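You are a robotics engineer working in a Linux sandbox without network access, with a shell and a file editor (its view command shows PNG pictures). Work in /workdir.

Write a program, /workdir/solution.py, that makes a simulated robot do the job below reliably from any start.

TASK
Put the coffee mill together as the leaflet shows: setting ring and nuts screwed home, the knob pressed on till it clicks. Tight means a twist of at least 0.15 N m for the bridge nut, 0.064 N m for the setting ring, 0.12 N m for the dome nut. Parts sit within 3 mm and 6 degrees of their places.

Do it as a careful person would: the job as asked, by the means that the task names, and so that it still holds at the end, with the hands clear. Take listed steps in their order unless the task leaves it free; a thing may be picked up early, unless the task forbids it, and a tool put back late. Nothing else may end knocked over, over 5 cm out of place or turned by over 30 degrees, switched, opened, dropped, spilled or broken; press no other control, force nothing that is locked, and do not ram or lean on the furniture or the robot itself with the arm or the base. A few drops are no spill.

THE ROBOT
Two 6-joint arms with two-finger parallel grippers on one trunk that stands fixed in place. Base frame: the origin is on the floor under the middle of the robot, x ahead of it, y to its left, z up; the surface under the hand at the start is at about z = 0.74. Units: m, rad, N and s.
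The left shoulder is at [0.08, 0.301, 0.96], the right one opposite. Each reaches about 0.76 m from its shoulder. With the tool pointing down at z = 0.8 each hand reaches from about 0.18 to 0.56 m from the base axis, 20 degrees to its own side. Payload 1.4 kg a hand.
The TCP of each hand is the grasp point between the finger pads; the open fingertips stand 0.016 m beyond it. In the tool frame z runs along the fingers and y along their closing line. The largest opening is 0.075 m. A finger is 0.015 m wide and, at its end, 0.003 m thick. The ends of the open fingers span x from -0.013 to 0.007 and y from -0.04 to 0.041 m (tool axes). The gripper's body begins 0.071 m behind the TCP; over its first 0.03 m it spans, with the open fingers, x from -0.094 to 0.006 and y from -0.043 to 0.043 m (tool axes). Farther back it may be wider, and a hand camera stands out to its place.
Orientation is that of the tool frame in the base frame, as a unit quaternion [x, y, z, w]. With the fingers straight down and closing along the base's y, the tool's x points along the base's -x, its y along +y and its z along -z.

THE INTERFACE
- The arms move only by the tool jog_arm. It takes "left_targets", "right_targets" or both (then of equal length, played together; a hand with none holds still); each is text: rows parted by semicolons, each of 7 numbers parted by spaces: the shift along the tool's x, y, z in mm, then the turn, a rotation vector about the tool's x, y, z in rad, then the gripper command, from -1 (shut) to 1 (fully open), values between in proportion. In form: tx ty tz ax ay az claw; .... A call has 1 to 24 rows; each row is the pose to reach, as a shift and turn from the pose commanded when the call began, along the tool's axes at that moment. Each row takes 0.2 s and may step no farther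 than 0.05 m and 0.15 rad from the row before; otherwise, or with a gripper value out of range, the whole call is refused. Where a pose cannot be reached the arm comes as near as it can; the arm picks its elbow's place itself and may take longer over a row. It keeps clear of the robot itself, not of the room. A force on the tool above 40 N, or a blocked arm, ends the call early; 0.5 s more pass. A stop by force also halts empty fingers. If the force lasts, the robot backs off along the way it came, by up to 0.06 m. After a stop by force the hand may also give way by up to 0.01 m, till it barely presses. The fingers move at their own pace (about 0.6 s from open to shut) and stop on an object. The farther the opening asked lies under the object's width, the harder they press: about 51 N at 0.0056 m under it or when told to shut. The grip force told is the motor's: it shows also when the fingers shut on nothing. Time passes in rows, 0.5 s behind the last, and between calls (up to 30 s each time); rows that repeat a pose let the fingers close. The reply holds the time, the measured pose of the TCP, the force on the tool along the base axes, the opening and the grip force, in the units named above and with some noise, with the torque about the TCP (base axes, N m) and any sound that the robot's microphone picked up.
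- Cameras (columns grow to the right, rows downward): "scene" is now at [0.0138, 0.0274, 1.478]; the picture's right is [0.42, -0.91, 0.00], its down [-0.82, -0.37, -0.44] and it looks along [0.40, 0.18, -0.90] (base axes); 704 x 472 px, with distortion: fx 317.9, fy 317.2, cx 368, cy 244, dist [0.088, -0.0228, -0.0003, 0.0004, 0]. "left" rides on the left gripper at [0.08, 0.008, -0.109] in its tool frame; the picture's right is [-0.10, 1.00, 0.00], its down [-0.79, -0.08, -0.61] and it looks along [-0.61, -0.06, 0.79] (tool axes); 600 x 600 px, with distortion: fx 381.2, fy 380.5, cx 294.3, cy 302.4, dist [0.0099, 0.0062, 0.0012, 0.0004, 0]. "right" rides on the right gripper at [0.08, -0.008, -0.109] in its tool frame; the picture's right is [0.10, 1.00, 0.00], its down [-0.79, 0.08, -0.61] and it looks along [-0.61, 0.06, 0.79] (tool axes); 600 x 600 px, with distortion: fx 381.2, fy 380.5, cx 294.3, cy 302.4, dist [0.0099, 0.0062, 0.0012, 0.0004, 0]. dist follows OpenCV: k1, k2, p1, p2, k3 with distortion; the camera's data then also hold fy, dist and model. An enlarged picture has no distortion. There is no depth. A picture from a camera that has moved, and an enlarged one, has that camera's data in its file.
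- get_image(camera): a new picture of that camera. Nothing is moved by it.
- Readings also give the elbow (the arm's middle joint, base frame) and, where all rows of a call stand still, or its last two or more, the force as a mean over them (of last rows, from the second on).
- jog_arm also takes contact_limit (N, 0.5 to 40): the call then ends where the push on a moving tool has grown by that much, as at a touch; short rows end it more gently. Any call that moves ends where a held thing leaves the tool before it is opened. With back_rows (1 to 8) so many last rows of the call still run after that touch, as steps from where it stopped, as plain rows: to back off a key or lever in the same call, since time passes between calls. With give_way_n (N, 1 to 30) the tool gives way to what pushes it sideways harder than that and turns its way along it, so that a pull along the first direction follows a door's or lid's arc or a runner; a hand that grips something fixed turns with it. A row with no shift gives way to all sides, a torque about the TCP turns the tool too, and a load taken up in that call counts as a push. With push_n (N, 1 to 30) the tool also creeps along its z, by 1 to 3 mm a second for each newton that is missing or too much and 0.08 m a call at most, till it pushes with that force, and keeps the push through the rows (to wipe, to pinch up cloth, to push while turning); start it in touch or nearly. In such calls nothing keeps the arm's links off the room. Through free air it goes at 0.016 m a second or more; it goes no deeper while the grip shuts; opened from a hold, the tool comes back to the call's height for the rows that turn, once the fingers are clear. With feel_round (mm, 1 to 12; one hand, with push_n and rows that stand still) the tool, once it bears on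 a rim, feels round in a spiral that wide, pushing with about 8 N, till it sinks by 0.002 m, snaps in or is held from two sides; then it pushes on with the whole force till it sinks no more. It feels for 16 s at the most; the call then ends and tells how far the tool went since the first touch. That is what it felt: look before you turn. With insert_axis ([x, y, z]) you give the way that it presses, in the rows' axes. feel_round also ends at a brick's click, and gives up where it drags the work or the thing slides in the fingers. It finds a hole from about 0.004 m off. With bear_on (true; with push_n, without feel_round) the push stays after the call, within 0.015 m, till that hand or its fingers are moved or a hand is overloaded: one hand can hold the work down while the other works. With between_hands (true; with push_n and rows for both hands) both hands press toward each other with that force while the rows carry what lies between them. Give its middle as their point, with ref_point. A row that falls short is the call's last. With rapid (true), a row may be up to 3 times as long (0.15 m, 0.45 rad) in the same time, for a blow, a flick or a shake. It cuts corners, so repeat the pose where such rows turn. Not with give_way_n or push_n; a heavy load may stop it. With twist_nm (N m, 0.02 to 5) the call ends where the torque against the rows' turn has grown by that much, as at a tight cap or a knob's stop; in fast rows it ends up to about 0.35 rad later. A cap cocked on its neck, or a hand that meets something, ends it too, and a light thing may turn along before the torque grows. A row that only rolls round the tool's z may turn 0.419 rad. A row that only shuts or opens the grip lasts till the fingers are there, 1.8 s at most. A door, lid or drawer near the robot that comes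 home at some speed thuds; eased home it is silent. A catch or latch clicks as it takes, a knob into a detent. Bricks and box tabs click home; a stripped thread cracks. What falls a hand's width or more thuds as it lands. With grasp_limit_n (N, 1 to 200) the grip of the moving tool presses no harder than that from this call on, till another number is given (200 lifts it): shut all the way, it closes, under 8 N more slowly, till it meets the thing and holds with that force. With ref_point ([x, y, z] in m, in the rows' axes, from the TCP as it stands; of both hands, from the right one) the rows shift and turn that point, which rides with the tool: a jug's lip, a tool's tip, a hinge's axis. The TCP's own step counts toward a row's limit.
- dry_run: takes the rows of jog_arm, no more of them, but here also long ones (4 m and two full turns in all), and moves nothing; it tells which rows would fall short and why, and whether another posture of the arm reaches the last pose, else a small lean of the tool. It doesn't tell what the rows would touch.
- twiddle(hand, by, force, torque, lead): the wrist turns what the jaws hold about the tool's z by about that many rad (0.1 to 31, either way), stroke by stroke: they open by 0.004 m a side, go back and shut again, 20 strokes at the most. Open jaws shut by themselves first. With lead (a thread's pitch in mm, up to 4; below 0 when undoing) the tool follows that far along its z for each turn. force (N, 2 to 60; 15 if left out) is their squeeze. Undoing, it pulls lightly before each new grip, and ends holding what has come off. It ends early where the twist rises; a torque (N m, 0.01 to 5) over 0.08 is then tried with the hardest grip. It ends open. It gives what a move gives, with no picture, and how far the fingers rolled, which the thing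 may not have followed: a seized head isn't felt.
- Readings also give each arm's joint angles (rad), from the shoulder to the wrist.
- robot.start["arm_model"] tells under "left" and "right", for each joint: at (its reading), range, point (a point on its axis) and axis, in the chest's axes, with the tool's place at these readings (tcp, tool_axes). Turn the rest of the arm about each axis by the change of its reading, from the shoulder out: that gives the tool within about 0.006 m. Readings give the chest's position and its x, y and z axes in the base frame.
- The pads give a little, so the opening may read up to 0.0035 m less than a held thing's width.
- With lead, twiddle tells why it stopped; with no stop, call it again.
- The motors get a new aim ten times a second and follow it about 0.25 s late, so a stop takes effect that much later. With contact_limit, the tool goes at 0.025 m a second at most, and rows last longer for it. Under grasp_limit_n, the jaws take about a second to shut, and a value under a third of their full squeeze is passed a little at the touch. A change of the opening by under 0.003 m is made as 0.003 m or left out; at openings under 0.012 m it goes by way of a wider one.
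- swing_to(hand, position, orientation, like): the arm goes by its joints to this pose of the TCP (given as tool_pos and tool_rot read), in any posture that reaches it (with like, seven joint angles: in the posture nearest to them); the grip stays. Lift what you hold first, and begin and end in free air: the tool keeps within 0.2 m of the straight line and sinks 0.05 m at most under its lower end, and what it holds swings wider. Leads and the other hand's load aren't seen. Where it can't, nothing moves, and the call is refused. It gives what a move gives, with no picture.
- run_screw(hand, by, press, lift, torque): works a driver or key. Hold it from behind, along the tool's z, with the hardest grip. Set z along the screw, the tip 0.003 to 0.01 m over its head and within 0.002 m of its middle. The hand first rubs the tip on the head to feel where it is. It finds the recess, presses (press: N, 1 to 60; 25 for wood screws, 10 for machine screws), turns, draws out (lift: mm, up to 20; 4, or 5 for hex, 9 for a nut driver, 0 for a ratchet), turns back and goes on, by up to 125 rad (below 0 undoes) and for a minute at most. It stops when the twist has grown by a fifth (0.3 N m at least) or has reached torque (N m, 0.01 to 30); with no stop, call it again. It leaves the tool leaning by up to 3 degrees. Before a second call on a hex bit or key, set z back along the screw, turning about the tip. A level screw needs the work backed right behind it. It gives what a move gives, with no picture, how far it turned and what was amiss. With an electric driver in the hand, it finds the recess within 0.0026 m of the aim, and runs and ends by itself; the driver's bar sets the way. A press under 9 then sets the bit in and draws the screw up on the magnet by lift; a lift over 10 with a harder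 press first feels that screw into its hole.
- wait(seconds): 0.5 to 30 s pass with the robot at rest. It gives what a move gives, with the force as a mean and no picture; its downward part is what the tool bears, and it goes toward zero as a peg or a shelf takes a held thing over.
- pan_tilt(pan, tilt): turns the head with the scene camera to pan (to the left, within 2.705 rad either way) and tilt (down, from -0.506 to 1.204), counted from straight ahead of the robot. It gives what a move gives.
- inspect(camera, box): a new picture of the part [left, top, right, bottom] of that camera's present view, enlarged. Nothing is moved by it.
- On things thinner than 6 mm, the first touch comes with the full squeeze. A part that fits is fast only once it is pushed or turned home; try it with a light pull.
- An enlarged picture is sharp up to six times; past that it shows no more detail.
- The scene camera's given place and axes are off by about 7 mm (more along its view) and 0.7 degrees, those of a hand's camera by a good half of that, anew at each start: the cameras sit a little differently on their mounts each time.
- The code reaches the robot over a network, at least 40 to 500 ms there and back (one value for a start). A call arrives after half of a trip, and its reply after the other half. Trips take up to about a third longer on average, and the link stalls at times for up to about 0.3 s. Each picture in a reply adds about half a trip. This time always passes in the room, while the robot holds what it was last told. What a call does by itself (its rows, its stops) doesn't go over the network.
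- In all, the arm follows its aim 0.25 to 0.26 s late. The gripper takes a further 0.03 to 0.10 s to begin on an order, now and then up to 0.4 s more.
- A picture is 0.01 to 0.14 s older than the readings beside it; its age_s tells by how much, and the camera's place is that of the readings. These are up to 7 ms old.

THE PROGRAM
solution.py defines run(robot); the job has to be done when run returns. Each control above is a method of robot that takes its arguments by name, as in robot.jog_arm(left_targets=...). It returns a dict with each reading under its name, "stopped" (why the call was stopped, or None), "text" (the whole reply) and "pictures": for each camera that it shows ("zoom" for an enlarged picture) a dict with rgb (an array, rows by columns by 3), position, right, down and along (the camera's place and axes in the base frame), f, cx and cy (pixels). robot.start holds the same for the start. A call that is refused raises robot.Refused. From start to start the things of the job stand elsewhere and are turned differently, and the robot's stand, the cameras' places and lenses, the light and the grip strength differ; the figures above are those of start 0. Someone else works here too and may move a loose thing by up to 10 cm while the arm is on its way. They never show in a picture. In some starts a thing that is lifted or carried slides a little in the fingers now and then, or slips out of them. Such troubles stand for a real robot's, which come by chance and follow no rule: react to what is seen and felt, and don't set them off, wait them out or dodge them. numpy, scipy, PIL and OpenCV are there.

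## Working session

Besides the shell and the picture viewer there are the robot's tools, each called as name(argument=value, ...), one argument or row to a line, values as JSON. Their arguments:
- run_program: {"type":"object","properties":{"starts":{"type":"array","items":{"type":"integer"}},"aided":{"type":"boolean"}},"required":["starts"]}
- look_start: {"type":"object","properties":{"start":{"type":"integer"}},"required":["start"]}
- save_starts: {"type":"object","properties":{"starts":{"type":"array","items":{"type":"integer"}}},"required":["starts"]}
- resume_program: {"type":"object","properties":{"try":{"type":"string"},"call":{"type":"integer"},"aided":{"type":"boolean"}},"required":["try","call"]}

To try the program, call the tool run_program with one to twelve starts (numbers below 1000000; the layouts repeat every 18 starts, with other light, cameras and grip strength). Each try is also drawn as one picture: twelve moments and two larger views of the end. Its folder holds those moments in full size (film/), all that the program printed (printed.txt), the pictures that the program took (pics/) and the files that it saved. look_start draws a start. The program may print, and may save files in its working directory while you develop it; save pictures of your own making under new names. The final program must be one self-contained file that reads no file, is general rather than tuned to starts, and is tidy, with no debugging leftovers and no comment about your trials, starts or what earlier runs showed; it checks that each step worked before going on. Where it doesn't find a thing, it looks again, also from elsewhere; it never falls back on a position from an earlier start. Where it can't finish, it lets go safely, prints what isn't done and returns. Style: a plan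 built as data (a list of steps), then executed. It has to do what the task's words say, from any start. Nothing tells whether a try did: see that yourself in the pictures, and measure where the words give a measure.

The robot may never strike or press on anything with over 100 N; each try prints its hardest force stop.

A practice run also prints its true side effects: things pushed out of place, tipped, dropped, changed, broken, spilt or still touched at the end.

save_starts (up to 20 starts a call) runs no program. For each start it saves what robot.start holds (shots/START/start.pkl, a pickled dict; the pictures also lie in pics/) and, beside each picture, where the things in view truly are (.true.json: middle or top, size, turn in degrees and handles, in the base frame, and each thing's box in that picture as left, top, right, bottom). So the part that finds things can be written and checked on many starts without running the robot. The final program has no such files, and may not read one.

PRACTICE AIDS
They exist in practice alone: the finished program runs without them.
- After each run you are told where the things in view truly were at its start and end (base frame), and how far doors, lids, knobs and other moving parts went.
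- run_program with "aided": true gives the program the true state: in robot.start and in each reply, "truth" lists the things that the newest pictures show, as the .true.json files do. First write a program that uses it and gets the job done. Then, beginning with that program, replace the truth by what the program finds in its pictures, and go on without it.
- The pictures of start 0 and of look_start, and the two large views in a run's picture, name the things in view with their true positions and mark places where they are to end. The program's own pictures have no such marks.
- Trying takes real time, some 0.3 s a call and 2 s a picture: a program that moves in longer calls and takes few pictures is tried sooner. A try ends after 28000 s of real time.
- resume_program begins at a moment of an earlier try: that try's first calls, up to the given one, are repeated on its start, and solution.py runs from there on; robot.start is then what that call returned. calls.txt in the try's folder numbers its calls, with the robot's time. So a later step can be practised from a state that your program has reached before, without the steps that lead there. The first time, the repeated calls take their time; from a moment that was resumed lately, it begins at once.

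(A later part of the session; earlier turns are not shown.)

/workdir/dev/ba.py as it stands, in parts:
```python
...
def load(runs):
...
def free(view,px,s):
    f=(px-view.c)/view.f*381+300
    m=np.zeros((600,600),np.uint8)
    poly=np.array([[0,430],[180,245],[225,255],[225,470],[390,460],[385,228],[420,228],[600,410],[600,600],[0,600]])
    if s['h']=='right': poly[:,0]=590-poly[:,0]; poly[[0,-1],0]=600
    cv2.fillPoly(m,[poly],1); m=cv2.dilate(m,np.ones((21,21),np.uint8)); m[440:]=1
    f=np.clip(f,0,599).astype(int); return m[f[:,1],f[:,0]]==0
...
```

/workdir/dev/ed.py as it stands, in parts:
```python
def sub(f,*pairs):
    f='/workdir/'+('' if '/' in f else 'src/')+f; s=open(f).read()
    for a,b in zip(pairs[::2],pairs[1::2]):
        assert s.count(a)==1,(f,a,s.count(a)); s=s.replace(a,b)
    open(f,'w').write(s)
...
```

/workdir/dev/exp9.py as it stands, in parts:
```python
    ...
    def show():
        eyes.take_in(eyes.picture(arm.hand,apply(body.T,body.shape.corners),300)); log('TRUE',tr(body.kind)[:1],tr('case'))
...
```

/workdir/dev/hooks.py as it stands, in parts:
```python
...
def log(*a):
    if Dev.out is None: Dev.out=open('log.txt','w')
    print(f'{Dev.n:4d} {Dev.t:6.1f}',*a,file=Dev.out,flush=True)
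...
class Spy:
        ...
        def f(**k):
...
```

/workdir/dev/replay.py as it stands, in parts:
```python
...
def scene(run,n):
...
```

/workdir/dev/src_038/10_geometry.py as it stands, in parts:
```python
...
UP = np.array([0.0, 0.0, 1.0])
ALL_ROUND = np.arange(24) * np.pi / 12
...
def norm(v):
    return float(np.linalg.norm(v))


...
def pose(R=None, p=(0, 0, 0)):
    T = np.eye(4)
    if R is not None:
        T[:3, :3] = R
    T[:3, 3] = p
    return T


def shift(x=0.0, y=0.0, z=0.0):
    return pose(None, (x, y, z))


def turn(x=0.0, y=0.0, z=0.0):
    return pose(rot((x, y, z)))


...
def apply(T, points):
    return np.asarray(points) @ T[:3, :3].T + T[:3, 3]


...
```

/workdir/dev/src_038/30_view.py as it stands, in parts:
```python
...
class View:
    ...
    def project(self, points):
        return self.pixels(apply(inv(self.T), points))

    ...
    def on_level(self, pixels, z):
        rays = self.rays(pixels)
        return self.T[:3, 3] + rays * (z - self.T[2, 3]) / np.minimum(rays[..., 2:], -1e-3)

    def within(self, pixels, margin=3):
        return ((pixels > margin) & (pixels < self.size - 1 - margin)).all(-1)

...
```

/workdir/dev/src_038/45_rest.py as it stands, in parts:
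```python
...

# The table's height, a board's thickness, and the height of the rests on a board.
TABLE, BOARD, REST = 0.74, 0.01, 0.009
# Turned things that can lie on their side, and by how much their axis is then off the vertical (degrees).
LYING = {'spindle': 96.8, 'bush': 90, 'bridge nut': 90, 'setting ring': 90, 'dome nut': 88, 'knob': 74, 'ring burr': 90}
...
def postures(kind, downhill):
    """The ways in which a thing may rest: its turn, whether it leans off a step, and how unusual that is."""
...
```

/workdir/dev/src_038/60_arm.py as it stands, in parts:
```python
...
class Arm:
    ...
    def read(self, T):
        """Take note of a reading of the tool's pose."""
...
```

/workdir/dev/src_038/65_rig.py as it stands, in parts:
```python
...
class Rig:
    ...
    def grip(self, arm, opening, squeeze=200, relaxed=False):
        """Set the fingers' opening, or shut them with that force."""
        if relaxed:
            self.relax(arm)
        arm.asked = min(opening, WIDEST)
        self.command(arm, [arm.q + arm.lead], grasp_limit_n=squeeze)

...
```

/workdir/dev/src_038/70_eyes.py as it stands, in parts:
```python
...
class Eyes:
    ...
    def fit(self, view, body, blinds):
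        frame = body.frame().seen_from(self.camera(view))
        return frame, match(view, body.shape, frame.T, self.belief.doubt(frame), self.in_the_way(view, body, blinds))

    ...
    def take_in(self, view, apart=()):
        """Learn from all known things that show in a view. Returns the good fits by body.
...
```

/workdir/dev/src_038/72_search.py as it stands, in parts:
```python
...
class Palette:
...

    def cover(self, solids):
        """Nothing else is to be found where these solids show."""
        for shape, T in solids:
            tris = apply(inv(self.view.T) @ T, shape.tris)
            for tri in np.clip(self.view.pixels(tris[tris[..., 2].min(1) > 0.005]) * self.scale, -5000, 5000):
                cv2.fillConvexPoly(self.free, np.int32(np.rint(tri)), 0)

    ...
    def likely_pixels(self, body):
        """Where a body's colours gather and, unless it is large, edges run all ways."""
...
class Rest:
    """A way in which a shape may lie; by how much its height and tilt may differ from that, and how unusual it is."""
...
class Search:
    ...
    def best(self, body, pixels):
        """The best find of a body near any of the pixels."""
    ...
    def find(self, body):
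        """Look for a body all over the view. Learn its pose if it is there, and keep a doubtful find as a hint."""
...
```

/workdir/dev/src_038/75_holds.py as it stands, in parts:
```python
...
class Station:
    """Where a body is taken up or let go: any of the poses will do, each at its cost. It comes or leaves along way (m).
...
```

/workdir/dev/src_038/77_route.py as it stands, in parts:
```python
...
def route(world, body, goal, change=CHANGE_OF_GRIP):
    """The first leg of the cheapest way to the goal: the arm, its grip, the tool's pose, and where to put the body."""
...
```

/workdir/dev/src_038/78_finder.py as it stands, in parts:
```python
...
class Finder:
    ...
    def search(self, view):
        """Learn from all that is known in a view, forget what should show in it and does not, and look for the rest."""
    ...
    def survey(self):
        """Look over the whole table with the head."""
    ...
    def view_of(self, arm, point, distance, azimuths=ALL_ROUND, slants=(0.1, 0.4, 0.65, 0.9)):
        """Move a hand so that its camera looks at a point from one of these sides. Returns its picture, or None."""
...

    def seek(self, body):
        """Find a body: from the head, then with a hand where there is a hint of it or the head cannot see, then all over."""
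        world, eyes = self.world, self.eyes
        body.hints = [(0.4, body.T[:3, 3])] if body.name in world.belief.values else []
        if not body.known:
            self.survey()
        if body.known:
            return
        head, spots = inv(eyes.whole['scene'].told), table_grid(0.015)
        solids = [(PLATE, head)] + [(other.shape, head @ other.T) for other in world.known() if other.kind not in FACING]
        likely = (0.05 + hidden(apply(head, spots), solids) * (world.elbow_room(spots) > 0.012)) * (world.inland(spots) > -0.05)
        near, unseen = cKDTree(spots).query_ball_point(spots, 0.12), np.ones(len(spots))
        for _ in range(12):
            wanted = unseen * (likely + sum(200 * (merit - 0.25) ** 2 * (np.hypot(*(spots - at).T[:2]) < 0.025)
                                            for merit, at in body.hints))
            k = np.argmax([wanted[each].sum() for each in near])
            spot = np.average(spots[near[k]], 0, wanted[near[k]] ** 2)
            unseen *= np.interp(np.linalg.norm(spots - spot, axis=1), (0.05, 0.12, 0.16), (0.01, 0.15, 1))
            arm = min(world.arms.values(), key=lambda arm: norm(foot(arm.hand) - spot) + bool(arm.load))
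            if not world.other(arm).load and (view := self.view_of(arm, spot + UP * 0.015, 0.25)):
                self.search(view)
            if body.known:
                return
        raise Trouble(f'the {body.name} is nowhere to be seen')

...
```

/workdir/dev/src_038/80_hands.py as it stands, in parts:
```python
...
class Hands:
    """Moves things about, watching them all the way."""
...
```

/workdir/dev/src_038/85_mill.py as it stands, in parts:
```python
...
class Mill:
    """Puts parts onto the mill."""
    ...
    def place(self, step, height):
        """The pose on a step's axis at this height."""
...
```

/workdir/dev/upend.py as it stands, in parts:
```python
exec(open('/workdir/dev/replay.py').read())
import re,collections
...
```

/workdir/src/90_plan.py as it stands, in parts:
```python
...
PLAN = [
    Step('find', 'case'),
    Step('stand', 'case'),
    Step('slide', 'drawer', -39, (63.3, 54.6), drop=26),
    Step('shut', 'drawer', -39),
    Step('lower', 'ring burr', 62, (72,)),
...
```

View /tmp/m.png

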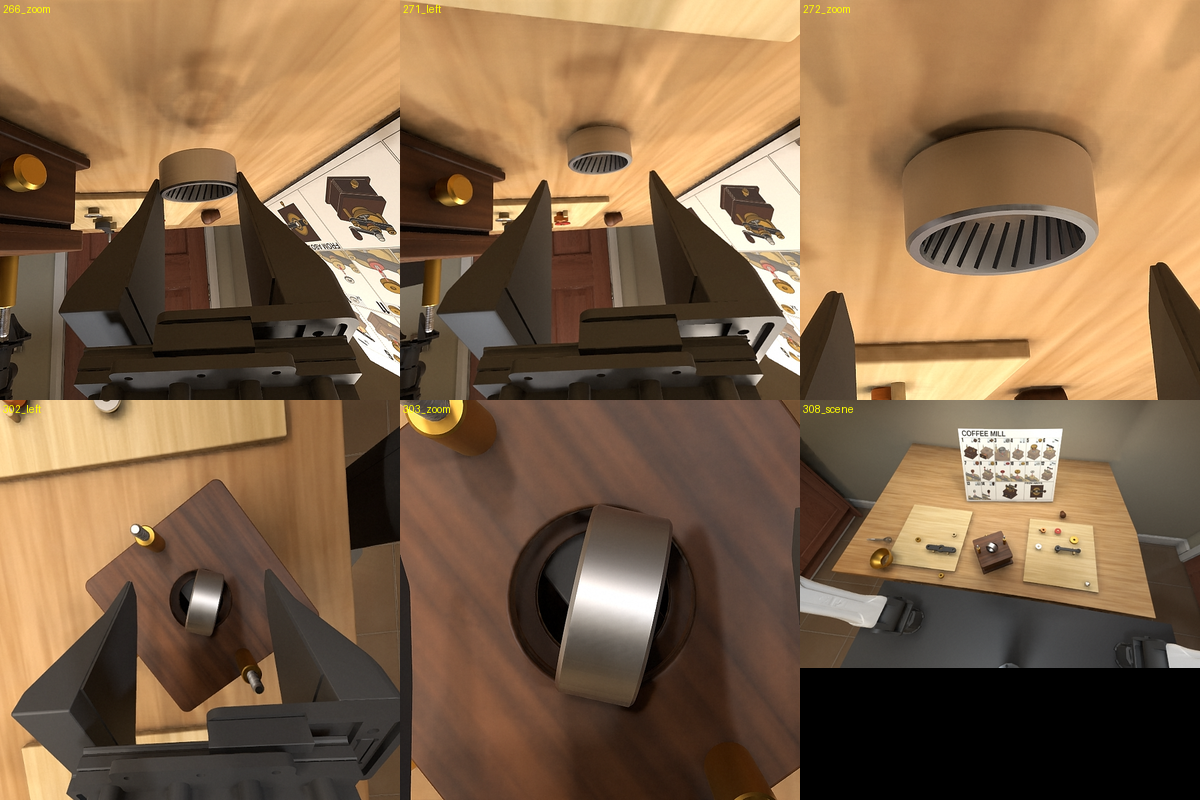

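```bash
cd /workdir && cat src/62_world.py src/70_eyes.py
```

```text
# ---------------------------------------------------------------- the things on the table

class Body:
    """A thing whose pose is kept within its parent: the room (None), the arm that holds it, or the case."""

    def __init__(self, name, kind, belief):
        self.name, self.kind, self.belief = name, kind, belief
        self.shape = SHAPES[kind]
        self.cloud = self.shape.cloud()
        if kind in BOARDS:
            self.cloud = self.cloud[self.cloud[:, 2] > BOARD]
        self.parent, self.known, self.fitted = None, False, False
        self.hints, self.missed_at = [], []

    def frame(self):
        return self.belief.follow(self.parent.frame() if self.parent else self.belief.fixed(pose()), self.name)

    @property
    def T(self):
        return self.frame().T

    @property
    def local(self):
        return self.belief.values[self.name]

    def put(self, T, doubt, parent=None):
        self.belief.put(self.name, T, doubt)
        self.parent, self.known = parent, True

    def hand_to(self, parent):
        frame = self.frame()
        self.belief.replace(self.name, frame.seen_from(parent.frame()) if parent else frame)
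        self.parent = parent

    def respin(self, by):
        """Count the turn of a round body from elsewhere."""
        self.belief.values[self.name] = self.local @ turn(z=by)

    def turn_over(self):
        self.belief.values[self.name] = self.local @ shift(*2 * self.shape.centre) @ turn(x=np.pi)

    def sink(self, by):
        self.belief.values[self.name] = shift(z=-by) @ self.local

    def unsettle(self, shifts, turns, about=None):
        """It may have moved by about this much (m, rad) along its parent's axes, turning about a point of its own."""
        point = self.local[:3, :3] @ (self.shape.centre if about is None else about)
        self.belief.blur(self.name, about_point(point, shifts, turns))

    def level_at(self, height, deviation=0.2 * MM):
        """It is known to stand upright at this height within its parent."""
        frame = self.belief.follow(self.belief.fixed(pose()), self.name)
        self.belief.observe(frame.J[2:5], np.r_[height - frame.T[2, 3], rotvec(swing(frame.T[:3, 2], UP))[:2]],
                            (deviation, 0.004, 0.004))


class World:
    """The arms, the things and the room between them."""

    def __init__(self, start):
        self.belief = Belief()
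        self.arms = {hand: Arm(hand, start, self.belief) for hand in SIDES}
        self.bodies = {name: Body(name, name.rstrip(' 12'), self.belief) for name in NAMES}
        self.belief.put('scene camera', pose(), spread(5 * MM, 5 * MM, 9 * MM, [0.01] * 3))

    def __getitem__(self, name):
        return self.bodies[name]

    def other(self, arm):
        return next(other for other in self.arms.values() if other is not arm)

    def known(self, *apart):
        return [body for body in self.bodies.values() if body.known and getattr(body.parent, 'known', True) and body not in apart]

    def floor(self, points, margin=0.002):
        """Height of the table or board under the points; a board counts from margin outside its edges."""
        height = np.full(points.shape[:-1], TABLE)
        for board in (self[name] for name in BOARDS if self[name].known):
            within = np.abs(apply(inv(board.local), points)[..., :2]) < board.shape.high[:2] + margin
            height[within.all(-1)] = TABLE + BOARD
        return height

    def inland(self, points):
        """How far points are within the outline of both boards, where the table is sure to be."""
        corners = np.vstack([apply(self[name].T, self[name].shape.corners)[:, :2] for name in BOARDS])
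        sides = ConvexHull(corners).equations
        return -(points[..., :2] @ sides[:, :2].T + sides[:, 2]).max(-1)

    def elbow_room(self, points, *apart):
        """How far points are from the nearest thing, seen from above."""
        things = np.vstack([apply(body.T, body.cloud) for body in self.known(*apart)])
        return cKDTree(things[:, :2]).query(points[..., :2])[0]

    def keep_above_floor(self, body):
        """A body that seems sunk into the table or a board lies that much higher."""
        points = apply(body.T, body.shape.corners)
        sunk = (self.floor(points, -0.005) - points[:, 2]).max()
        if sunk > 0.0015 and body.kind not in FACING:
            self.belief.observe(body.frame().J[2:3], np.array([sunk]), [0.0015])
            body.unsettle(1.5 * MM, 0)

    def obstacles(self, arm, *apart, arms=True):
        """Points on all that an arm must keep clear of, other than the table and the boards' tops."""
        clouds = [apply(body.T, body.cloud) for body in self.known(arm.load, *apart)]
        clouds += [other.skin() for other in self.arms.values() if arms and other is not arm]
        edges = [np.linspace(PLATE.high * (1, -1, 1), PLATE.high, 60) - UP * below for below in (0, 0.028, 0.056)]
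        return np.vstack(clouds + edges)

    def headroom(self, tools, opening):
        """How far the fingers and the housings are above the table, for one tool pose or many."""
        rooms = []
        for corners in hand_corners(opening):
            points = corners @ np.swapaxes(tools[..., :3, :3], -1, -2) + tools[..., None, :3, 3]
            room = np.minimum(points[..., 2] - self.floor(points), box_distance(points, PLATE.low, PLATE.high))
            rooms.append(room.min(-1))
        return rooms

    def clearance(self, hand, T, opening, obstacles, floor=True):
        """The least gap around the fingers, and around the rest of the arm, with the tool at T."""
        fingers, rest = self.headroom(T, opening)
        fingers = fingers if floor else 1.0
        near = apply(inv(T), obstacles[((obstacles - apply(T, (0, 0, -0.09))) ** 2).sum(1) < 0.19 ** 2])
        fingers = finger_distance(near[near[:, 2] > -0.1], opening).min(initial=fingers)
        near = near[near[:, 2] < -0.03]
        rest = min(box_distance(near, *box).min(initial=rest) for box in HOUSINGS)
        for (radius, _), (a, b) in list(zip(LINKS, link_ends(hand, inverse(hand, T))))[1:]:
            tall = obstacles[obstacles[:, 2] > min(a[2], b[2]) - 0.08] - a
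            along = np.clip(tall @ (b - a) / norm(b - a) ** 2, 0, 1)
            rest = min(np.linalg.norm(tall - np.outer(along, b - a), axis=1).min(initial=1), b[2] - TABLE - BOARD,
                       rest + radius) - radius
        return fingers, rest

    def load_clearance(self, shape, T, obstacles):
        corners = apply(T, shape.corners)
        near = obstacles[((obstacles - apply(T, shape.centre)) ** 2).sum(1) < (shape.radius + 0.05) ** 2]
        return box_distance(apply(inv(T), near), shape.low, shape.high).min(initial=(corners[:, 2] - self.floor(corners)).min())
# ---------------------------------------------------------------- looking

Sighting = collections.namedtuple('Sighting', 'fit good')


class Eyes:
    """Takes pictures and lets the belief learn from them."""

    def __init__(self, rig):
        self.rig, self.world, self.belief = rig, rig.world, rig.world.belief
        self.whole = {camera: View(picture) for camera, picture in rig.robot.start['pictures'].items()}

    def camera(self, view):
        if view.camera == 'scene':
            return self.belief.follow(self.belief.fixed(view.told), 'scene camera')
        return self.world.arms[view.camera].camera()

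    def picture(self, camera, points=None, least=150):
        """A new picture, enlarged around the points if any are given."""
        whole, robot = self.whole[camera], self.rig.robot
        whole.camera = camera
        if points is None:
            view = View(robot.get_image(camera=camera)['pictures'][camera])
        else:
            whole.T = self.camera(whole).T
            pixels = np.clip(whole.project(points), 0, whole.size)
            aspect = whole.size / whole.size[0]
            half = min(max((np.ptp(pixels, axis=0) / aspect).max() * 0.55 + 12, least / 2), whole.size[0] / 2) * aspect
            middle = np.clip((pixels.min(0) + pixels.max(0)) / 2, half, whole.size - half)
            view = View(robot.inspect(camera=camera, box=np.r_[middle - half, middle + half].astype(int).tolist())
                        ['pictures']['zoom'])
        view.camera, whole.told = camera, view.told
        if camera != 'scene':
            arm = self.world.arms[camera]
            arm.read(view.told @ inv(arm.mount))
        view.T = self.camera(view).T
        return view

    def mosaic(self, points, f=1600.0):
        """One sharp picture from the head of all that lies around the points, put together from enlarged ones."""
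        whole = self.whole['scene']
        whole.T = self.camera(whole).T
        pixels, size = np.clip(whole.project(points), 1, whole.size - 1), whole.size * whole.f / f
        low = np.minimum(pixels.min(0), whole.size - size)
        high = np.maximum(pixels.max(0) - size, low)
        corners = itertools.product(*map(np.linspace, low, high, np.ceil((high - low) / size / 0.9).astype(int) + 1))
        boxes = [np.r_[at, at + size].astype(int).tolist() for at in corners
                 if ((pixels >= at) & (pixels <= at + size)).all(1).any()]
        tiles = [self.rig.robot.inspect(camera='scene', box=box)['pictures']['zoom'] for box in boxes]
        view = stitched(tiles, f)
        view.camera = 'scene'
        view.T = self.camera(view).T
        return view

    def blinds(self, view):
        """The parts of the robot that may hide something in a view."""
        solids = [(PLATE, pose())]
        for hand, arm in self.world.arms.items():
            solids += arm.solids()[:2 if hand == view.camera else None]
        return solids

    def in_the_way(self, view, body, blinds):
        back = inv(view.T)
        return [(shape, back @ T) for shape, T in blinds + [(other.shape, other.T) for other in self.world.known(body)]]

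    def fit(self, view, body, blinds):
        frame = body.frame().seen_from(self.camera(view))
        return frame, match(view, body.shape, frame.T, self.belief.doubt(frame), self.in_the_way(view, body, blinds))

    def measure(self, view, body, blinds, least=0.4):
        """Fit a body to a view, and learn from that if the fit is good. Returns the fit and whether it was."""
        frame, fit = self.fit(view, body, blinds)
        good = bool(fit) and fit.quality >= least and fit.surprise < 30
        if good:
            self.belief.learn(frame.J, fit.information, fit.pull)
            if not body.parent:
                self.world.keep_above_floor(body)
            view.T = self.camera(view).T
        return Sighting(fit, good)

    def follow_slide(self, view, body, pinch):
        """Allow for a small or a large slide in the fingers if the picture shows edges that only a slide explains."""
        blinds, before = self.blinds(view), self.belief.state()
        stay, others = self.fit(view, body, blinds)[1], self.in_the_way(view, body, blinds)
        for size in (1, 3.5)[:1 + (stay.quality < 0.45)] if stay else ():
            body.unsettle((2.5 * size * MM, 0.3 * MM, 2.5 * size * MM), (0.02, 0.1 * size, 0.02), pinch)
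            slid = self.fit(view, body, blinds)[1]
            better = slid.merit() > max(stay.merit() + 0.06, 0.42)
            if better and preference(view, body.shape, (slid.T, stay.T), others, 0.6 * MM) > 0.2:
                return
            self.belief.restore(before)

    def tell_ends(self, view, body):
        """A round body may have much the same outline either way round. Turn it over if its finer edges say so."""
        blinds, before = self.blinds(view), self.belief.state()
        stay = self.fit(view, body, blinds)[1]
        body.turn_over()
        body.unsettle(1.5 * MM, 0.05)
        over, good = self.measure(view, body, blinds, max(stay.quality - 0.12, 0.42) if stay else 1.0)
        if not good or preference(view, body.shape, (over.T, stay.T), self.in_the_way(view, body, blinds), 0.6 * MM) < 0.15:
            self.belief.restore(before)

    def measure_all(self, view, bodies, blinds):
        """Measure the bodies in turn. Returns how well those on the table fit, and the good fits by body."""
        seen = {body: self.measure(view, body, blinds) for body in bodies}
        tried = [each for body, each in seen.items() if each.fit and not isinstance(body.parent, Arm)]
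        weights = [min(len(fit.trace.points), 100) + 1 for fit, _ in tried]
        score = np.average([fit.quality * good for fit, good in tried], weights=weights) if len(tried) > 1 else 1.0
        return score, {body: fit for body, (fit, good) in seen.items() if good}

    def take_in(self, view, apart=()):
        """Learn from all known things that show in a view. Returns the good fits by body.

        Where a hand's wide view shows little as expected, its arm or the mill may be farther off than was thought."""
        blinds, case, sizes = self.blinds(view), self.world['case'], {}
        for body in self.world.known(self.world['leaflet'], *apart):
            pixels = view.project(apply(body.T, body.shape.skin[0]))
            pixels = pixels[view.within(pixels)]
            if len(pixels) > (8 if body.kind in BOARDS else 60):
                sizes[body] = body.kind not in BOARDS, np.ptp(pixels, axis=0).sum() * len(pixels)
        shown, before = sorted(sizes, key=sizes.get, reverse=True), self.belief.state()
        score, fits = self.measure_all(view, shown, blinds)
        if score > 0.44 or view.camera == 'scene' or view.f > 1.2 * self.whole[view.camera].f:
            return fits
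        best = max(score + 0.12, 0.42), fits, self.belief.state()
        guesses = [(self.world.arms[view.camera].unlearn, body) for body in shown if not isinstance(body.parent, Arm)][:4]
        guesses += [(lambda: case.unsettle((12 * MM, 12 * MM, 0), (0, 0, 0.08)), case)] * (case in shown and not case.parent)
        for loosen, anchor in guesses:
            self.belief.restore(before)
            loosen()
            trial = self.measure_all(view, sorted(shown, key=lambda body: body is not anchor), blinds)
            best = max(best, (*trial, self.belief.state()), key=first)
        self.belief.restore(best[2])
        view.T = self.camera(view).T
        return best[1]

    def look(self, arm, *bodies):
        """Look at these bodies with a hand's camera. Returns the good fits by body."""
        points = np.vstack([apply(body.T, body.shape.corners) for body in bodies]) if bodies else None
        return self.take_in(self.picture(arm.hand, points, 200))

    def glance(self, body):
        """Look at a body from the head, which sees across the hands' line of sight."""
        return self.take_in(self.picture('scene', apply(body.T, body.shape.corners), 118))

    def find_fingers(self, arm):
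        """Learn from the fingers' outline how the hand's camera really sits."""
        tips = [(x, y, z) for x in (-0.02, 0.007) for y in (-arm.opening / 2, arm.opening / 2) for z in (-0.02, TIP)]
        view = self.picture(arm.hand, apply(arm.T, tips), 230)
        frame = arm.frame().seen_from(arm.camera())
        fit = match(view, fingers_shape(arm.opening), frame.T, self.belief.doubt(frame), [(PALM, frame.T @ shift(z=0.012))])
        if fit and fit.quality > 0.25:
            self.belief.learn(frame.J, fit.information, fit.pull)
```

```bash
cd /workdir && cat src/75_holds.py src/77_route.py; cat dev/replay.py; sed -n '/def case_shape/,/^def /p' src/40_shapes.py
```

```text
# ---------------------------------------------------------------- ways to hold a thing

DOWN = pose(np.diag([-1.0, 1.0, -1.0]))


class Grip:
    """A way to pinch a body. The fingers close along the y axis of place and reach depth (mm) beyond it."""

    def __init__(self, body, place, width, depth, pitch, cost):
        self.place, self.width, self.misses = place, width * MM, 0
        self.tool = place @ turn(y=pitch) @ DOWN @ shift(z=depth * MM - TIP)
        self.opening = min(self.width + 0.014, WIDEST)
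        points = apply(inv(self.tool), body.cloud)
        self.back = min(TIP - points[:, 2].min() + 0.022, 0.065)
        self.room = min(finger_distance(points, self.opening).min(), *(box_distance(points, *box).min() / 3 for box in HOUSINGS))
        self.cost = cost + 2 * short_of(self.room, 0.005)


def short_of(value, enough):
    return np.maximum(1 - value / enough, 0) ** 2


def grips_for(body, kind=None):
    """Grips at each of a body's places, from above and pitched by up to the most. The first depth is the best."""
    grips = [Grip(body, pose(rot(way), np.array(at) * MM), width, depth, pitch, cost + 0.25 * rank)
             for places, width, depths, most, cost in PINCHES[kind or body.kind] for at, way in places
             for rank, depth in enumerate(depths) for pitch in np.radians(np.arange(-180, 180, 10)) if abs(pitch) <= most]
    return [grip for grip in grips if grip.room > 0.001]


def on_axis(*heights):
    return [((0, 0, height), (0, 0, 0)) for height in heights]


def both_ways(*places):
    return [(at, rotvec(rot(way) @ rot((0, 0, half)))) for at, way in places for half in (0, np.pi)]


# Where each thing is pinched: places (point and turn), width and depths in mm, the most pitch, and a cost.
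PINCHES = {
    'case': [(both_ways(*(((x, 0, 96), (0, 0, np.pi / 2)) for x in (-51, 51))), 11.6, (14,), 0.55, 0)],
    'drawer': [(both_ways(*(((x, -98.1, 37), (0, 0, 0)) for x in (-23, 23))), 7.2, (10,), 0.9, 0),
               (both_ways(*(((x, -52, 31), (0, 0, np.pi / 2)) for x in (-41.4, 41.4))), 4.8, (10,), 0.9, 0.5),
               (both_ways(((0, -2.4, 31), (0, 0, 0))), 4.8, (10,), 0.9, 0.5)],
    'before the drawer': [(both_ways(((0, -136.4, 24), (0, 0, 0))), 0.0, (6,), 0.9, 0)],
    'ring burr': [(on_axis(14.5), 43.8, (3.5,), 4, 0), (on_axis(12), 43.8, (5,), 4, 0.6)],
    'spindle': [(on_axis(76), 7.8, (14,), 4, 0), (on_axis(54), 7.8, (5, 3.5), 4, 0.3)],
    'funnel': [(both_ways(((0, 37.2, 30), (-0.535, 0, 0))), 3.0, (9,), 0.9, 0)],
    'bridge': [(both_ways(((0, 0, 4), (0, 0, 0))), 31.7, (6, 3), 0.9, 0)],
    'bush': [(on_axis(11), 21.8, (3.5, 1.5, -0.5), 4, 0)],
    'bridge nut': [(on_axis(6.5), 19.2, (4.8, 3, 1, -1), 4, 0)],
    'thrust washer': [(on_axis(1), 28.0, (3.5, 0.8), 0.9, 0)],
    'setting ring': [(on_axis(5), 35.0, (3.5, 2, 0), 4, 0)],
    'lock washer': [(on_axis(1), 23.8, (3.0, 0.8), 0.9, 0)],
    'crank': [(both_ways(((0, 0, 6.5), (0, 0, 0))), 23.6, (3, 1), 0.9, 0)],
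    'dome nut': [(on_axis(7.5), 17.2, (5, 3, 1, -1), 4, 0)],
    'knob': [(on_axis(22), 27.2, (7, 4), 4, 0)],
}


def levelled(T):
    """The pose turned about its own z until its y is level."""
    return T @ turn(z=np.arctan2(T[2, 1], T[2, 0])) if abs(T[2, 2]) < 0.9995 else T


def beyond(value, limit, scale):
    return (np.maximum(value - limit, 0) / scale) ** 2


class Station:
    """Where a body is taken up or let go: any of the poses will do, each at its cost. It comes or leaves along way (m).

    Fine work wants an upright tool, a view from above, and a bent elbow, since a stretched arm moves jerkily.
    Where only so many of the first poses are stable, a body that is let go in another drops into one of those."""

    def __init__(self, poses, way=UP * 0.03, cost=0.0, fine=False, stable=None):
        self.poses, self.way, self.cost, self.fine, self.stable = np.array(poses), way, cost, fine, stable


class Holds:
    """What it costs an arm to hold a body at a station, by pose and grip. Obstacles are heeded only when needed."""

    def __init__(self, world, arm, station, grips, obstacles):
        self.world, self.arm, self.station, self.grips, self.obstacles = world, arm, station, grips, obstacles
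        self.tools = station.poses[:, None] @ np.array([grip.tool for grip in grips])
        joints = np.array([inverse(arm.hand, shift(*way) @ self.tools) for way in (0 * UP, station.way)])
        room, elbow = leeway(joints).min(0), joints[..., 2].min(0)
        lean = np.arccos(np.clip(-self.tools[..., 2, 2], -1, 1))
        lowest = (self.tools[..., 2, :3] @ np.vstack(hand_corners(0.0)).T).min(-1) + self.tools[..., 2, 3]
        costs = np.add.outer(station.cost, [grip.cost for grip in grips]) + 0.8 * lean ** 2 + 2 * short_of(room, 0.25)
        costs += (8 if station.fine else 2) * short_of(elbow - LIMITS[2, 0], 1.0)
        if station.fine:
            sight = np.arccos(np.clip(-self.tools[..., 2, :3] @ SIGHT, -1, 1))
            costs += np.where(lean < 1, beyond(lean, 0.45, 0.1) + beyond(sight, 0.85, 0.1), np.inf)
        for T in arm.shunned:
            apart = inv(T) @ self.tools - pose()
            costs += 4 * short_of(np.linalg.norm(apart * (1, 1, 1, 4), axis=(-2, -1)), 1.5)
        self.costs = np.where((room > 0.01) & (lowest > TABLE), costs, np.inf)
        self.checked = np.zeros(self.costs.shape, bool)

    def check(self, at):
        """Add to one hold what its lack of room costs. The others grow a little less promising."""
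        world, arm, T, grip = self.world, self.arm, self.tools[at], self.grips[at[1]]
        self.checked[at] = True
        self.costs[~self.checked] += 0.01
        least = np.array([min(world.headroom(T, opening)[0] for opening in (grip.opening, grip.width)), 1, 1, 1, 1])
        stops = T, T @ shift(z=-0.3 * grip.back), T @ shift(z=-grip.back), shift(*self.station.way) @ T
        for stop, opening in [(stop, grip.opening) for stop in stops] + [(T, grip.width + 0.003)]:
            q, gaps = arm.solve(stop), world.clearance(arm.hand, stop, opening, self.obstacles, floor=False)
            least[1:] = np.minimum(least[1:], (*gaps, leeway(q), off_body(arm.hand, q, opening)))
            if (least < (-0.0015, 0.0003, 0.006, 0.015, 0.003)).any():
                self.costs[at] = np.inf
                return
        self.costs[at] += short_of(least, np.array([0.0015, 0.006, 0.03, 0.15, 0.02])) @ (1, 1.5, 3, 2, 3)
        self.costs[at] += 8 * (least[0] < 0.0002)

    def best(self):
        """The index of the cheapest hold, or None."""
        while np.isfinite(self.costs.min()):
            at = np.unravel_index(self.costs.argmin(), self.costs.shape)
            if self.checked[at]:
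                return at
            self.check(at)
        return None
# ---------------------------------------------------------------- how a thing gets from here to there

CHANGE_OF_GRIP = 2.5


def free_spots(world, body, count=24):
    """Level places on the table or the boards with room around them, and how much room (m)."""
    spots = np.array([(x, y, TABLE) for x in np.arange(0.21, 0.56, 0.015) for y in np.arange(-0.3, 0.6, 0.015)])
    spots = spots[world.inland(spots) > 0.025]
    ring = level(circle(body.shape.radius + 0.008, 12), 0)
    spots[:, 2] = world.floor(spots[:, None] + ring).max(1)
    spots = spots[world.floor(spots[:, None] + ring * (1 if body.shape.turned else 0.35)).min(1) == spots[:, 2]]
    room = world.elbow_room(spots, body) - body.shape.radius
    reach = np.max([np.linalg.norm((spots - foot(hand))[:, :2], axis=1) for hand in SIDES], 0)
    chosen = []
    for k in np.argsort(np.maximum(reach, 0.42) - 2 * np.minimum(room, 0.05)):
        if room[k] > 0.012 and len(chosen) < count and all(norm(spots[k] - spots[j]) > 0.04 for j in chosen):
            chosen.append(k)
    return spots[chosen], room[chosen]


def rested(shape, T):
    """A shape that is turned as at T, with its middle over the origin and its lowest point level with it."""
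    R = T[:3, :3]
    return pose(R, -np.r_[R[:2] @ shape.centre, (shape.corners @ R[2]).min()])


def stages(world, body):
    """Stations at which a body can be put down to be taken up again in another way.

    One that is being turned over may be let go a little short of that, to drop the rest of the way."""
    shape, upright = body.shape, body.T[2, 2] > 0.9 and not body.parent
    tilts = np.array([0, -1, 1, -2, 2][:1 if upright else 5 if shape.high[2] < 0.02 else 3]) * 0.17
    ways = [([rested(shape, T)], 0, 1) for T in spun(pose(), 8) if not shape.turned]
    if shape.turned and body.kind != 'spindle':
        ways.append(([rested(shape, T @ turn(y=tilt)) for tilt in tilts for T in spun(pose(), 24)],
                     np.repeat(12 * tilts ** 2, 24) + 3 * ('washer' in body.kind), 24))
    if body.kind in LYING and (body.kind == 'spindle' or body.T[2, 2] < 0.5):
        slopes = np.radians(LYING[body.kind]) + tilts[:3]
        ways += [([rested(shape, half) for slope in slopes for half in spun(T @ turn(y=slope), 2)],
                  np.repeat(30 * tilts[:3] ** 2, 2) + 0.5, 2) for T in spun(pose(), 8)]
    return [Station(shift(*spot) @ poses, cost=cost + 2 * short_of(room, 0.05), stable=stable)
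            for spot, room in zip(*free_spots(world, body)) for poses, cost, stable in ways]


def sites(world):
    """Poses in which the case can stand, the present one first, and how awkward each makes the work.

    The left hand must reach the studs from above and the drawer's start, the right one the spindle from the side."""
    case, drawer = world['case'], world['drawer']
    spots = [shift(x, y, TABLE) for x in np.arange(0.32, 0.48, 0.01) for y in np.arange(-0.08, 0.3, 0.01)]
    poses = np.concatenate([[case.T], *(spun(spot, 24) for spot in spots)])

    def at(xs, ys):
        points = np.array([(x * MM, y * MM, 0, 1) for x in xs for y in ys])
        return points @ poses[:, :3].transpose(0, 2, 1)

    def reach(hand, points):
        return np.linalg.norm((points - foot(hand))[..., :2], axis=-1).max(1)

    base, lane = at(*[np.linspace(-69, 69, 7)] * 2), at(np.linspace(-50, 50, 5), np.linspace(-190, -80, 5))
    rim = at(*[np.linspace(-80, 80, 5)] * 2)
    room, lane_room = world.elbow_room(base, case).min(1), world.elbow_room(lane, case, drawer).min(1)
    helper, overhang = foot('right') - poses[:, :3, 3], -world.inland(base).min(1)
    askew = np.arctan2(poses[:, 1, 0], poses[:, 0, 0]) - np.arctan2(helper[:, 1], helper[:, 0]) + np.radians(115)
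    costs = (beyond(reach('left', at((-51, 51), [0])), 0.37, 0.03) + beyond(0.345, poses[:, 0, 3], 0.015)
             + beyond(abs(reach('right', at([0], [0])) - 0.5), 0.025, 0.03) + beyond(reach('left', at([0], [-170])), 0.45, 0.03)
             + 2 * np.sin(askew) ** 2 - np.cos(askew) + 2 * short_of(room, 0.045) + 12 * short_of(lane_room, 0.03)
             + beyond(-world.inland(lane).min(1), 0.03, 0.035) + beyond(overhang, 0.03, 0.025)
             + beyond(0.25, lane[..., 0].min(1), 0.015) + (world.floor(rim) > TABLE).any(1))
    barred = (world.floor(base) > TABLE).any(1) | (room < 0.012) | (overhang > 0.055)
    order = np.where(barred, np.inf, costs)[1:].reshape(-1, 24).argsort(0)[:12:3] * 24 + np.arange(24) + 1
    chosen = [0, *(k for k in order.ravel() if not barred[k])]
    return poses[chosen], costs[chosen]


def as_it_lies(world, body):
    """The station at which a body is. A round one may be taken at any turn, such as along the edge of a board."""
    if not body.shape.turned:
        return Station([body.T])
    edgewise = [spun(body.T @ turn(z=yaw_of(inv(body.T) @ world[name].T)), 4) for name in BOARDS]
    return Station(np.concatenate([spun(levelled(body.T), 24), *edgewise]))


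def route(world, body, goal, change=CHANGE_OF_GRIP):
    """The first leg of the cheapest way to the goal: the arm, its grip, the tool's pose, and where to put the body."""
    grips, arms = grips_for(body), list(world.arms.values())
    obstacles = world.obstacles(arms[0], body, arms=False)

    def holds(station):
        return [Holds(world, arm, station, grips, obstacles) for arm in arms]

    def cheapest(stops):
        while True:
            takes = np.array([[each.costs[:each.station.stable].min(0) for each in stop] for stop in stops])
            cost, path = shortest(takes, np.array([[each.costs.min(0) for each in stop] for stop in stops]), change)
            unchecked = []
            for k, (stop, (arm, grip)) in enumerate(path):
                each = stops[stop][arm]
                at = each.costs[:None if k % 2 else each.station.stable, grip].argmin(), grip
                unchecked += [(each, at)] * (not each.checked[at])
            if np.isinf(cost) or not unchecked:
                return cost, path
            for each, at in unchecked:
                if not each.checked[at]:
                    each.check(at)

    stops = [holds(as_it_lies(world, body)), holds(goal)]
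    cost, path = cheapest(stops)
    if cost > change + 1 and body.kind != 'case':
        stops += [holds(stage) for stage in stages(world, body)]
        cost, path = cheapest(stops)
    if np.isinf(cost):
        raise Trouble(f'no way to bring the {body.name} to its place')
    (_, (arm, grip)), (stop, _) = path[:2]
    taking = stops[0][arm]
    return arms[arm], grips[grip], taking.tools[taking.costs[:, grip].argmin(), grip], stops[stop][arm].station


def shortest(takes, puts, change):
    """The cheapest chain of holds from stop 0 to stop 1, given the costs of taking and putting by stop, arm and grip."""
    grips, takes, puts = takes.shape[2], takes.reshape(len(takes), -1), puts.reshape(len(puts), -1)
    held, trails = takes[0], [[(0, k)] for k in range(takes.shape[1])]
    best = np.inf, []
    for _ in range(4 if len(puts) > 2 else 1):
        k = (held + puts[1]).argmin()
        best = min(best, (held[k] + puts[1, k], trails[k] + [(1, k)]), key=first)
        if len(puts) > 2:
            put = held + puts[2:]
            by = put.argmin(1)
            taken = put.min(1)[:, None] + change + takes[2:]
            held = taken.min(0)
            trails = [trails[by[m]] + [(m + 2, by[m]), (m + 2, k)] for k, m in enumerate(taken.argmin(0))]
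    return best[0], [(stop, divmod(k, grips)) for stop, k in best[1]]
# helpers to replay a snapshot: w,eyes,view=scene(run,n)
import sys; ARGS=sys.argv[1:]; __name__='x'
exec(open('/workdir/dev/dims.py').read())
np.set_printoptions(precision=3,suppress=True,linewidth=200)
class R: start=pickle.load(open('/workdir/shots/0/start.pkl','rb'))
def scene(run,n):
    run='/workdir/runs/'+run; s=pickle.load(open(f'{run}/snap/{n:04d}.pkl','rb')); w=World(R.start); eyes=Eyes(Rig(R,w))
    w.belief.P*=0
    for k,T in s['bodies'].items(): w[k].put(T,spread([5e-4]*3,[.004]*3))
    v=load_view(run,n,s['camera']); v.T=s['T']; eyes.camera=lambda view: w.belief.fixed(s['T'])
    for h,(T,o,q) in s['arms'].items():
        a=w.arms[h]; a.q,a.opening=q,o; a.frame=lambda q=None,T=T: w.belief.fixed(T)
    return w,eyes,v,s
def case_shape():
    plate, hole, seat = rounded(123.7, 123.7, 6.0, 7), circle(17.5), circle(22.4)
    top = [level(hole, 57.8), level(plate, 57.8), level(plate, 71.8), level(seat, 71.9), level(seat, 61.9),
           level(hole, 61.9), level(hole, 57.8)]
    pillars = [('brass', lathe([(5.7, 71.8), (5.7, 108.1), (0, 108.1)], 20, (x, 0))) for x in (-51, 51)]
    studs = [('steel', lathe([(2.7, 108.1), (2.7, 127.3), (1.9, 128.4), (0, 128.4)], 16, (x, 0))) for x in (-51, 51)]
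    wood = [slab(rounded(126.6, 126.6, 1.0), 2.6, 9.8), block(-54.6, -45.4, -54.6, 54.6, 9.8, 57.8),
            block(45.4, 54.6, -54.6, 54.6, 9.8, 57.8), block(-45.4, 45.4, 45.4, 54.5, 9.8, 57.8), np.array(top)]
    bar = ('black', block(-45, 45, -8.8, 8.8, 53, 57.7))
    return Shape([('walnut', piece) for piece in wood] + pillars + studs + [bar], [level(circle(4.7), 57.8)])


def drawer_shape():
```

```bash
cd /workdir && cat > dev/slips.py <<'E'
import re,glob,sys,pickle,numpy as np
names={'ring burr':'ring burr','spindle':'burr spindle'}
for run in sorted(glob.glob('runs/03[3-8]*')):
    try: L=open(run+'/log.txt').read().splitlines(); calls={c['n']:c for c in pickle.load(open(run+'/calls.pkl','rb')) if 'reply' in c}
    except Exception as e: continue
    done=any('ALL DONE' in l for l in L); out=[]
    for l in L:
        m=re.search(r'TROUBLE the (.*) has slipped',l)
        if not m: continue
        n=int(l.split()[0]); key=m[1].rstrip(' 12').split()[-1] if 'washer' not in m[1] and 'nut' not in m[1] and 'ring' not in m[1] else m[1].rstrip(' 12')
        pos=case=None
        for k in sorted(calls):
            T=calls[k]['reply'].get('truth') or []
            c=[x for x in T if x['name']=='mill case']
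            if c and k<n+60: case=np.array(c[0]['centre'])
            a=[x for x in T if key in x['name']]
            if k>n+3 and a and pos is None: pos=np.array(a[0]['centre'])
        out.append(f"{m[1]}@{n}"+(f" r{np.hypot(*(pos-case)[:2])*1e3:.0f} z{pos[2]*1e3:.0f}" if pos is not None else ' ?'))
    if out or not done: print(run[5:8],run[-3:],'OK ' if done else 'BAD',out,'' if done else [l.split('TROUBLE')[1][:50] for l in L if 'TROUBLE' in l][-1:])
E
python3 dev/slips.py
```

```text
035 135 BAD [] [' the case is nowhere to be seen']
035 138 BAD [] [' the left arm was stopped on its way']
035 139 BAD ['drawer@179 r301 z785', 'spindle@1028 r195 z758'] [' no good hold on the spindle']
035 140 OK  ['setting ring@873 r344 z754'] 
035 141 OK  ['setting ring@658 r138 z744'] 
035 144 OK  ['ring burr@150 r316 z754', 'lock washer@1077 r155 z751'] 
036 145 BAD [] [' the bridge nut 2 is not between the fingers']
036 146 BAD [] [' the left arm was stopped on its way']
036 149 BAD [] [' no way to bring the dome nut to its place']
036 156 BAD ['dome nut@1225 ?', 'dome nut@1277 ?'] [' the dome nut is not where it was']
036 157 BAD [] [' swing_to was refused: it found no way there; noth']
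037 155 BAD [] [' the dome nut is not on the mill']
037 159 BAD [] [' the lock washer is nowhere to be seen']
037 163 BAD [] [' no free way for the left arm']
037 175 BAD [] [' the dome nut does not go on']
038 184 OK  ['ring burr@218 r218 z759', 'bush@507 r326 z750'] 
038 185 OK  ['drawer@83 r173 z762', 'drawer@136 r175 z762'] 
038 186 BAD ['ring burr@142 r285 z756', 'ring burr@188 r284 z756', 'ring burr@259 r3 z820'] [' the ring burr is nowhere to be seen']
038 191 OK  ['drawer@86 r430 z772', 'funnel@302 r371 z768'] 
```

```bash
cd /workdir && python3 - <<'E'
exec(open('/workdir/dev/ed.py').read())
sub('45_rest.py', '''# The table's height, a board's thickness, and the height of the rests on a board.
TABLE, BOARD, REST = 0.74, 0.01, 0.009
''', '''# The table's height, a board's thickness, the height of the rests on a board and that of the case's top.
TABLE, BOARD, REST, DECK = 0.74, 0.01, 0.009, 0.072
''')
sub('72_search.py', '''    def cover(self, solids):
        """Nothing else is to be found where these solids show."""''', '''    def cover(self, solids, free=0):
        """Nothing else is to be found where these solids show, unless they are called free."""''',
"cv2.fillConvexPoly(self.free, np.int32(np.rint(tri)), 0)", "cv2.fillConvexPoly(self.free, np.int32(np.rint(tri)), free)")
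open('src/72_search.py','a').write('''

class DeckSearch(Search):
    """Finds a thing that has fallen onto the case's top, or askew into the seat there."""

    def __init__(self, eyes, view):
        super().__init__(eyes, view)
        case = self.world['case']
        self.seat = apply(case.T, DECK * UP)
        self.palette.free[:] = 0
        self.palette.cover([(case.shape, case.T @ shift(z=above)) for above in (0, 0.03)], free=1)
        self.palette.cover(self.blinds)

    def rests(self, body, pixel):
        view, shape = self.view, body.shape
        inward = (self.seat - view.on_level(pixel, self.seat[2] + 0.01)) * (1, 1, 0)
        for T, leaning, odd in postures(body.kind, inward * (norm(inward) < 0.03)):
            sunk = BOARD * (0.5 if leaning else 0.8 * (norm(inward) < 0.012))
            height = -apply(T, shape.corners - shape.centre)[:, 2].min()
            yield Rest(shape, view.on_level(pixel, self.seat[2] - sunk + height), T, 0.001 + sunk / 2, 0.12, odd)
''')
sub('78_finder.py', '''            self.survey()
        if body.known:
            return
''', '''            self.survey()
        if not body.known and world['drawer'].fitted and not world['funnel'].fitted:
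            self.search_deck(body)
        if body.known:
            return
''', '''    def seek(self, body):''', '''    def search_deck(self, body):
        """Look for a part on top of the case, as it may have slipped out over it."""
        case, arm = self.world['case'], self.world.arms['left']
        if case.known and (view := self.view_of(arm, apply(case.T, DECK * UP), 0.22, slants=(0.1, 0.4))):
            if case in self.eyes.take_in(view):
                DeckSearch(self.eyes, view).find(body)

    def seek(self, body):''')
E
tail -c 1500 src/72_search.py | head -20; head -20 dev/dims.py; ls runs/038_start186/snap | awk '$1+0>=259 && $1+0<=420' | tr '\n' ' '; grep "VIEW" runs/038_start186/log.txt | awk '$1>259' | grep "\[0.3[3-7] 0.1" | cut -c1-60
```

```text
alues.get(body.name, pose())
        body.put(find.rest.T, find.rest.doubt(0.02))
        self.world.belief.learn(body.frame().seen_from(self.eyes.camera(self.view)).J, find.fit.information, find.fit.pull)
        self.world.keep_above_floor(body)
        if body.kind == 'case':
            askew = yaw_of(inv(body.local) @ before)
            covered = any(other.parent is body for other in self.world.known())
            body.respin(askew - wrap(askew, np.pi / 2 if covered else np.pi))
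        self.view.T = self.eyes.camera(self.view).T


class DeckSearch(Search):
    """Finds a thing that has fallen onto the case's top, or askew into the seat there."""

    def __init__(self, eyes, view):
        super().__init__(eyes, view)
        case = self.world['case']
        self.seat = apply(case.T, DECK * UP)
        self.palette.free[:] = 0
        self.palette.cover([(case.shape, case.T @ shift(z=above)) for above in (0, 0.03)], free=1)
# python3 dev/dims.py KIND runglob... : refit the levels (z, |x|, |y| or radius) of a shape from the snapshots
exec(open('/workdir/dev/common.py').read())
from PIL import Image
import functools,os
@functools.lru_cache(None)
def pic_files(run):
    ns=[c['n'] for c in pickle.load(open(run+'/calls.pkl','rb')) if c['name'] in('inspect','get_image')]
    fs=sorted((f for f in glob.glob(run+'/pics/*.png') if not os.path.basename(f).startswith('000')),key=lambda f:int(os.path.basename(f).split('_')[0]))
    return dict(zip(ns,fs))
def load_view(run,n,camera):
    f=pic_files(run)[n]; d=json.load(open(f[:-4]+'.json')); d['rgb']=np.array(Image.open(f).convert('RGB')); v=View(d); v.camera=camera; return v
def cases(kind,runs,most=60,minzoom=1500):
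    out=[]
    for run in runs:
        for f in sorted(glob.glob(run+'/snap/*.pkl')):
            s=pickle.load(open(f,'rb'))
            out+=[(run,s,c) for c in s['cases'] if c['kind']==kind and c['ok']]
    out=[o for o in out if 381/o[2]['fit'][2,3]>minzoom]
    return [out[i] for i in np.unique(np.linspace(0,len(out)-1,min(most,len(out))).astype(int))]
if __name__=='__main__':
0266.pkl 0267.pkl 0292.pkl 0296.pkl 0300.pkl 0305.pkl 0310.pkl 0313.pkl 0319.pkl 0325.pkl 0328.pkl 0329.pkl 0353.pkl 0356.pkl 0359.pkl 0365.pkl 0371.pkl 0374.pkl 0380.pkl 0383.pkl 0389.pkl 0392.pkl 0395.pkl 0400.pkl 0406.pkl  266  402.0 VIEW left [0.34 0.13 0.81] True [-0.2   0.25  2.
 296  440.3 VIEW left [0.35 0.13 0.75] True [-0.39  0.24  2.
```

```bash
cd /workdir && cat > dev/deck.py <<'E'
exec(open('/workdir/dev/replay.py').read())
import time
for n in (266,296):
    w,eyes,v,s=scene('038_start186',n); b=w['ring burr']; b.known=False; t=time.time()
    S=DeckSearch(eyes,v); px=S.palette.likely_pixels(b); f=S.best(b,px); print(n,px.round().tolist(),round(f.merit,2),f.fit.quality,round(time.time()-t,1))
    S.find(b); print(b.known, apply(b.T,b.shape.centre)-w['case'].T[:3,3], b.T[:3,2])
    if b.known and n==266:
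        mill=Mill(Hands(eyes.rig,eyes)); step=PLAN[4]; place=pose(mill.case.T[:3,:3],mill.place(step,step.end)[:3,3])
        st=Station([place@turn(z=a) for a in ALL_ROUND],UP*.024,fine=True); arm,grip,tool,stop=route(w,b,st); print(arm.hand,grip.width,tool,stop.poses[0],round(time.time()-t,1))
res=[]
for run in sorted(glob.glob('/workdir/runs/038*')):
    L=open(run+'/log.txt').read().splitlines(); st={int(l.split()[3]):int(l.split()[0]) for l in L if ' STEP ' in l}
    if 7 not in st: continue
    for n in [int(l.split()[0]) for l in L if ' look ' in l and 'scene' not in l and 370<int(l.split('f')[-1].split()[0])<400 and int(l.split()[0])<st[7]]:
        try: w,eyes,v,s=scene(run.split('/')[-1],n)
        except Exception as e: continue
        c=w['case']
        if not c.known: continue
        top=apply(c.T,DECK*UP); d=v.T[:3,3]-top
        if norm(d)>.33 or not v.within(v.project(top[None]))[0] or d[2]/norm(d)<.55: continue
        for name in ('ring burr','spindle','funnel'):
            b=w[name]
            if b.known and norm(b.T[:2,3]-top[:2])<.12: continue
            k=b.known; b.known=False; S=DeckSearch(eyes,v); f=S.best(b,S.palette.likely_pixels(b)); b.known=k
            res.append((round(f.merit,2),name,run[-3:],n))
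print(len(res),sorted(res,reverse=True)[:12])
E
time python3 dev/deck.py
```

```text
266 [[290.0, 293.0], [322.0, 305.0], [236.0, 215.0], [272.0, 180.0], [319.0, 141.0], [376.0, 415.0], [147.0, 278.0]] 0.7 0.7415664036863955 0.4
True [-0.003  0.     0.083] [-0.946  0.324  0.004]Traceback (most recent call last):
  File "/workdir/dev/deck.py", line 9, in <module>
    st=Station([place@turn(z=a) for a in ALL_ROUND],UP*.024,fine=True); arm,grip,tool,stop=route(w,b,st); print(arm.hand,grip.width,tool,stop.poses[0],round(time.time()-t,1))
                                                                                           ~~~~~^^^^^^^^
  File "/workdir/src/77_route.py", line 114, in route
    raise Trouble(f'no way to bring the {body.name} to its place')
x.Trouble: no way to bring the ring burr to its place

real	0m42.487s
user	0m42.400s
sys	0m0.224s
```

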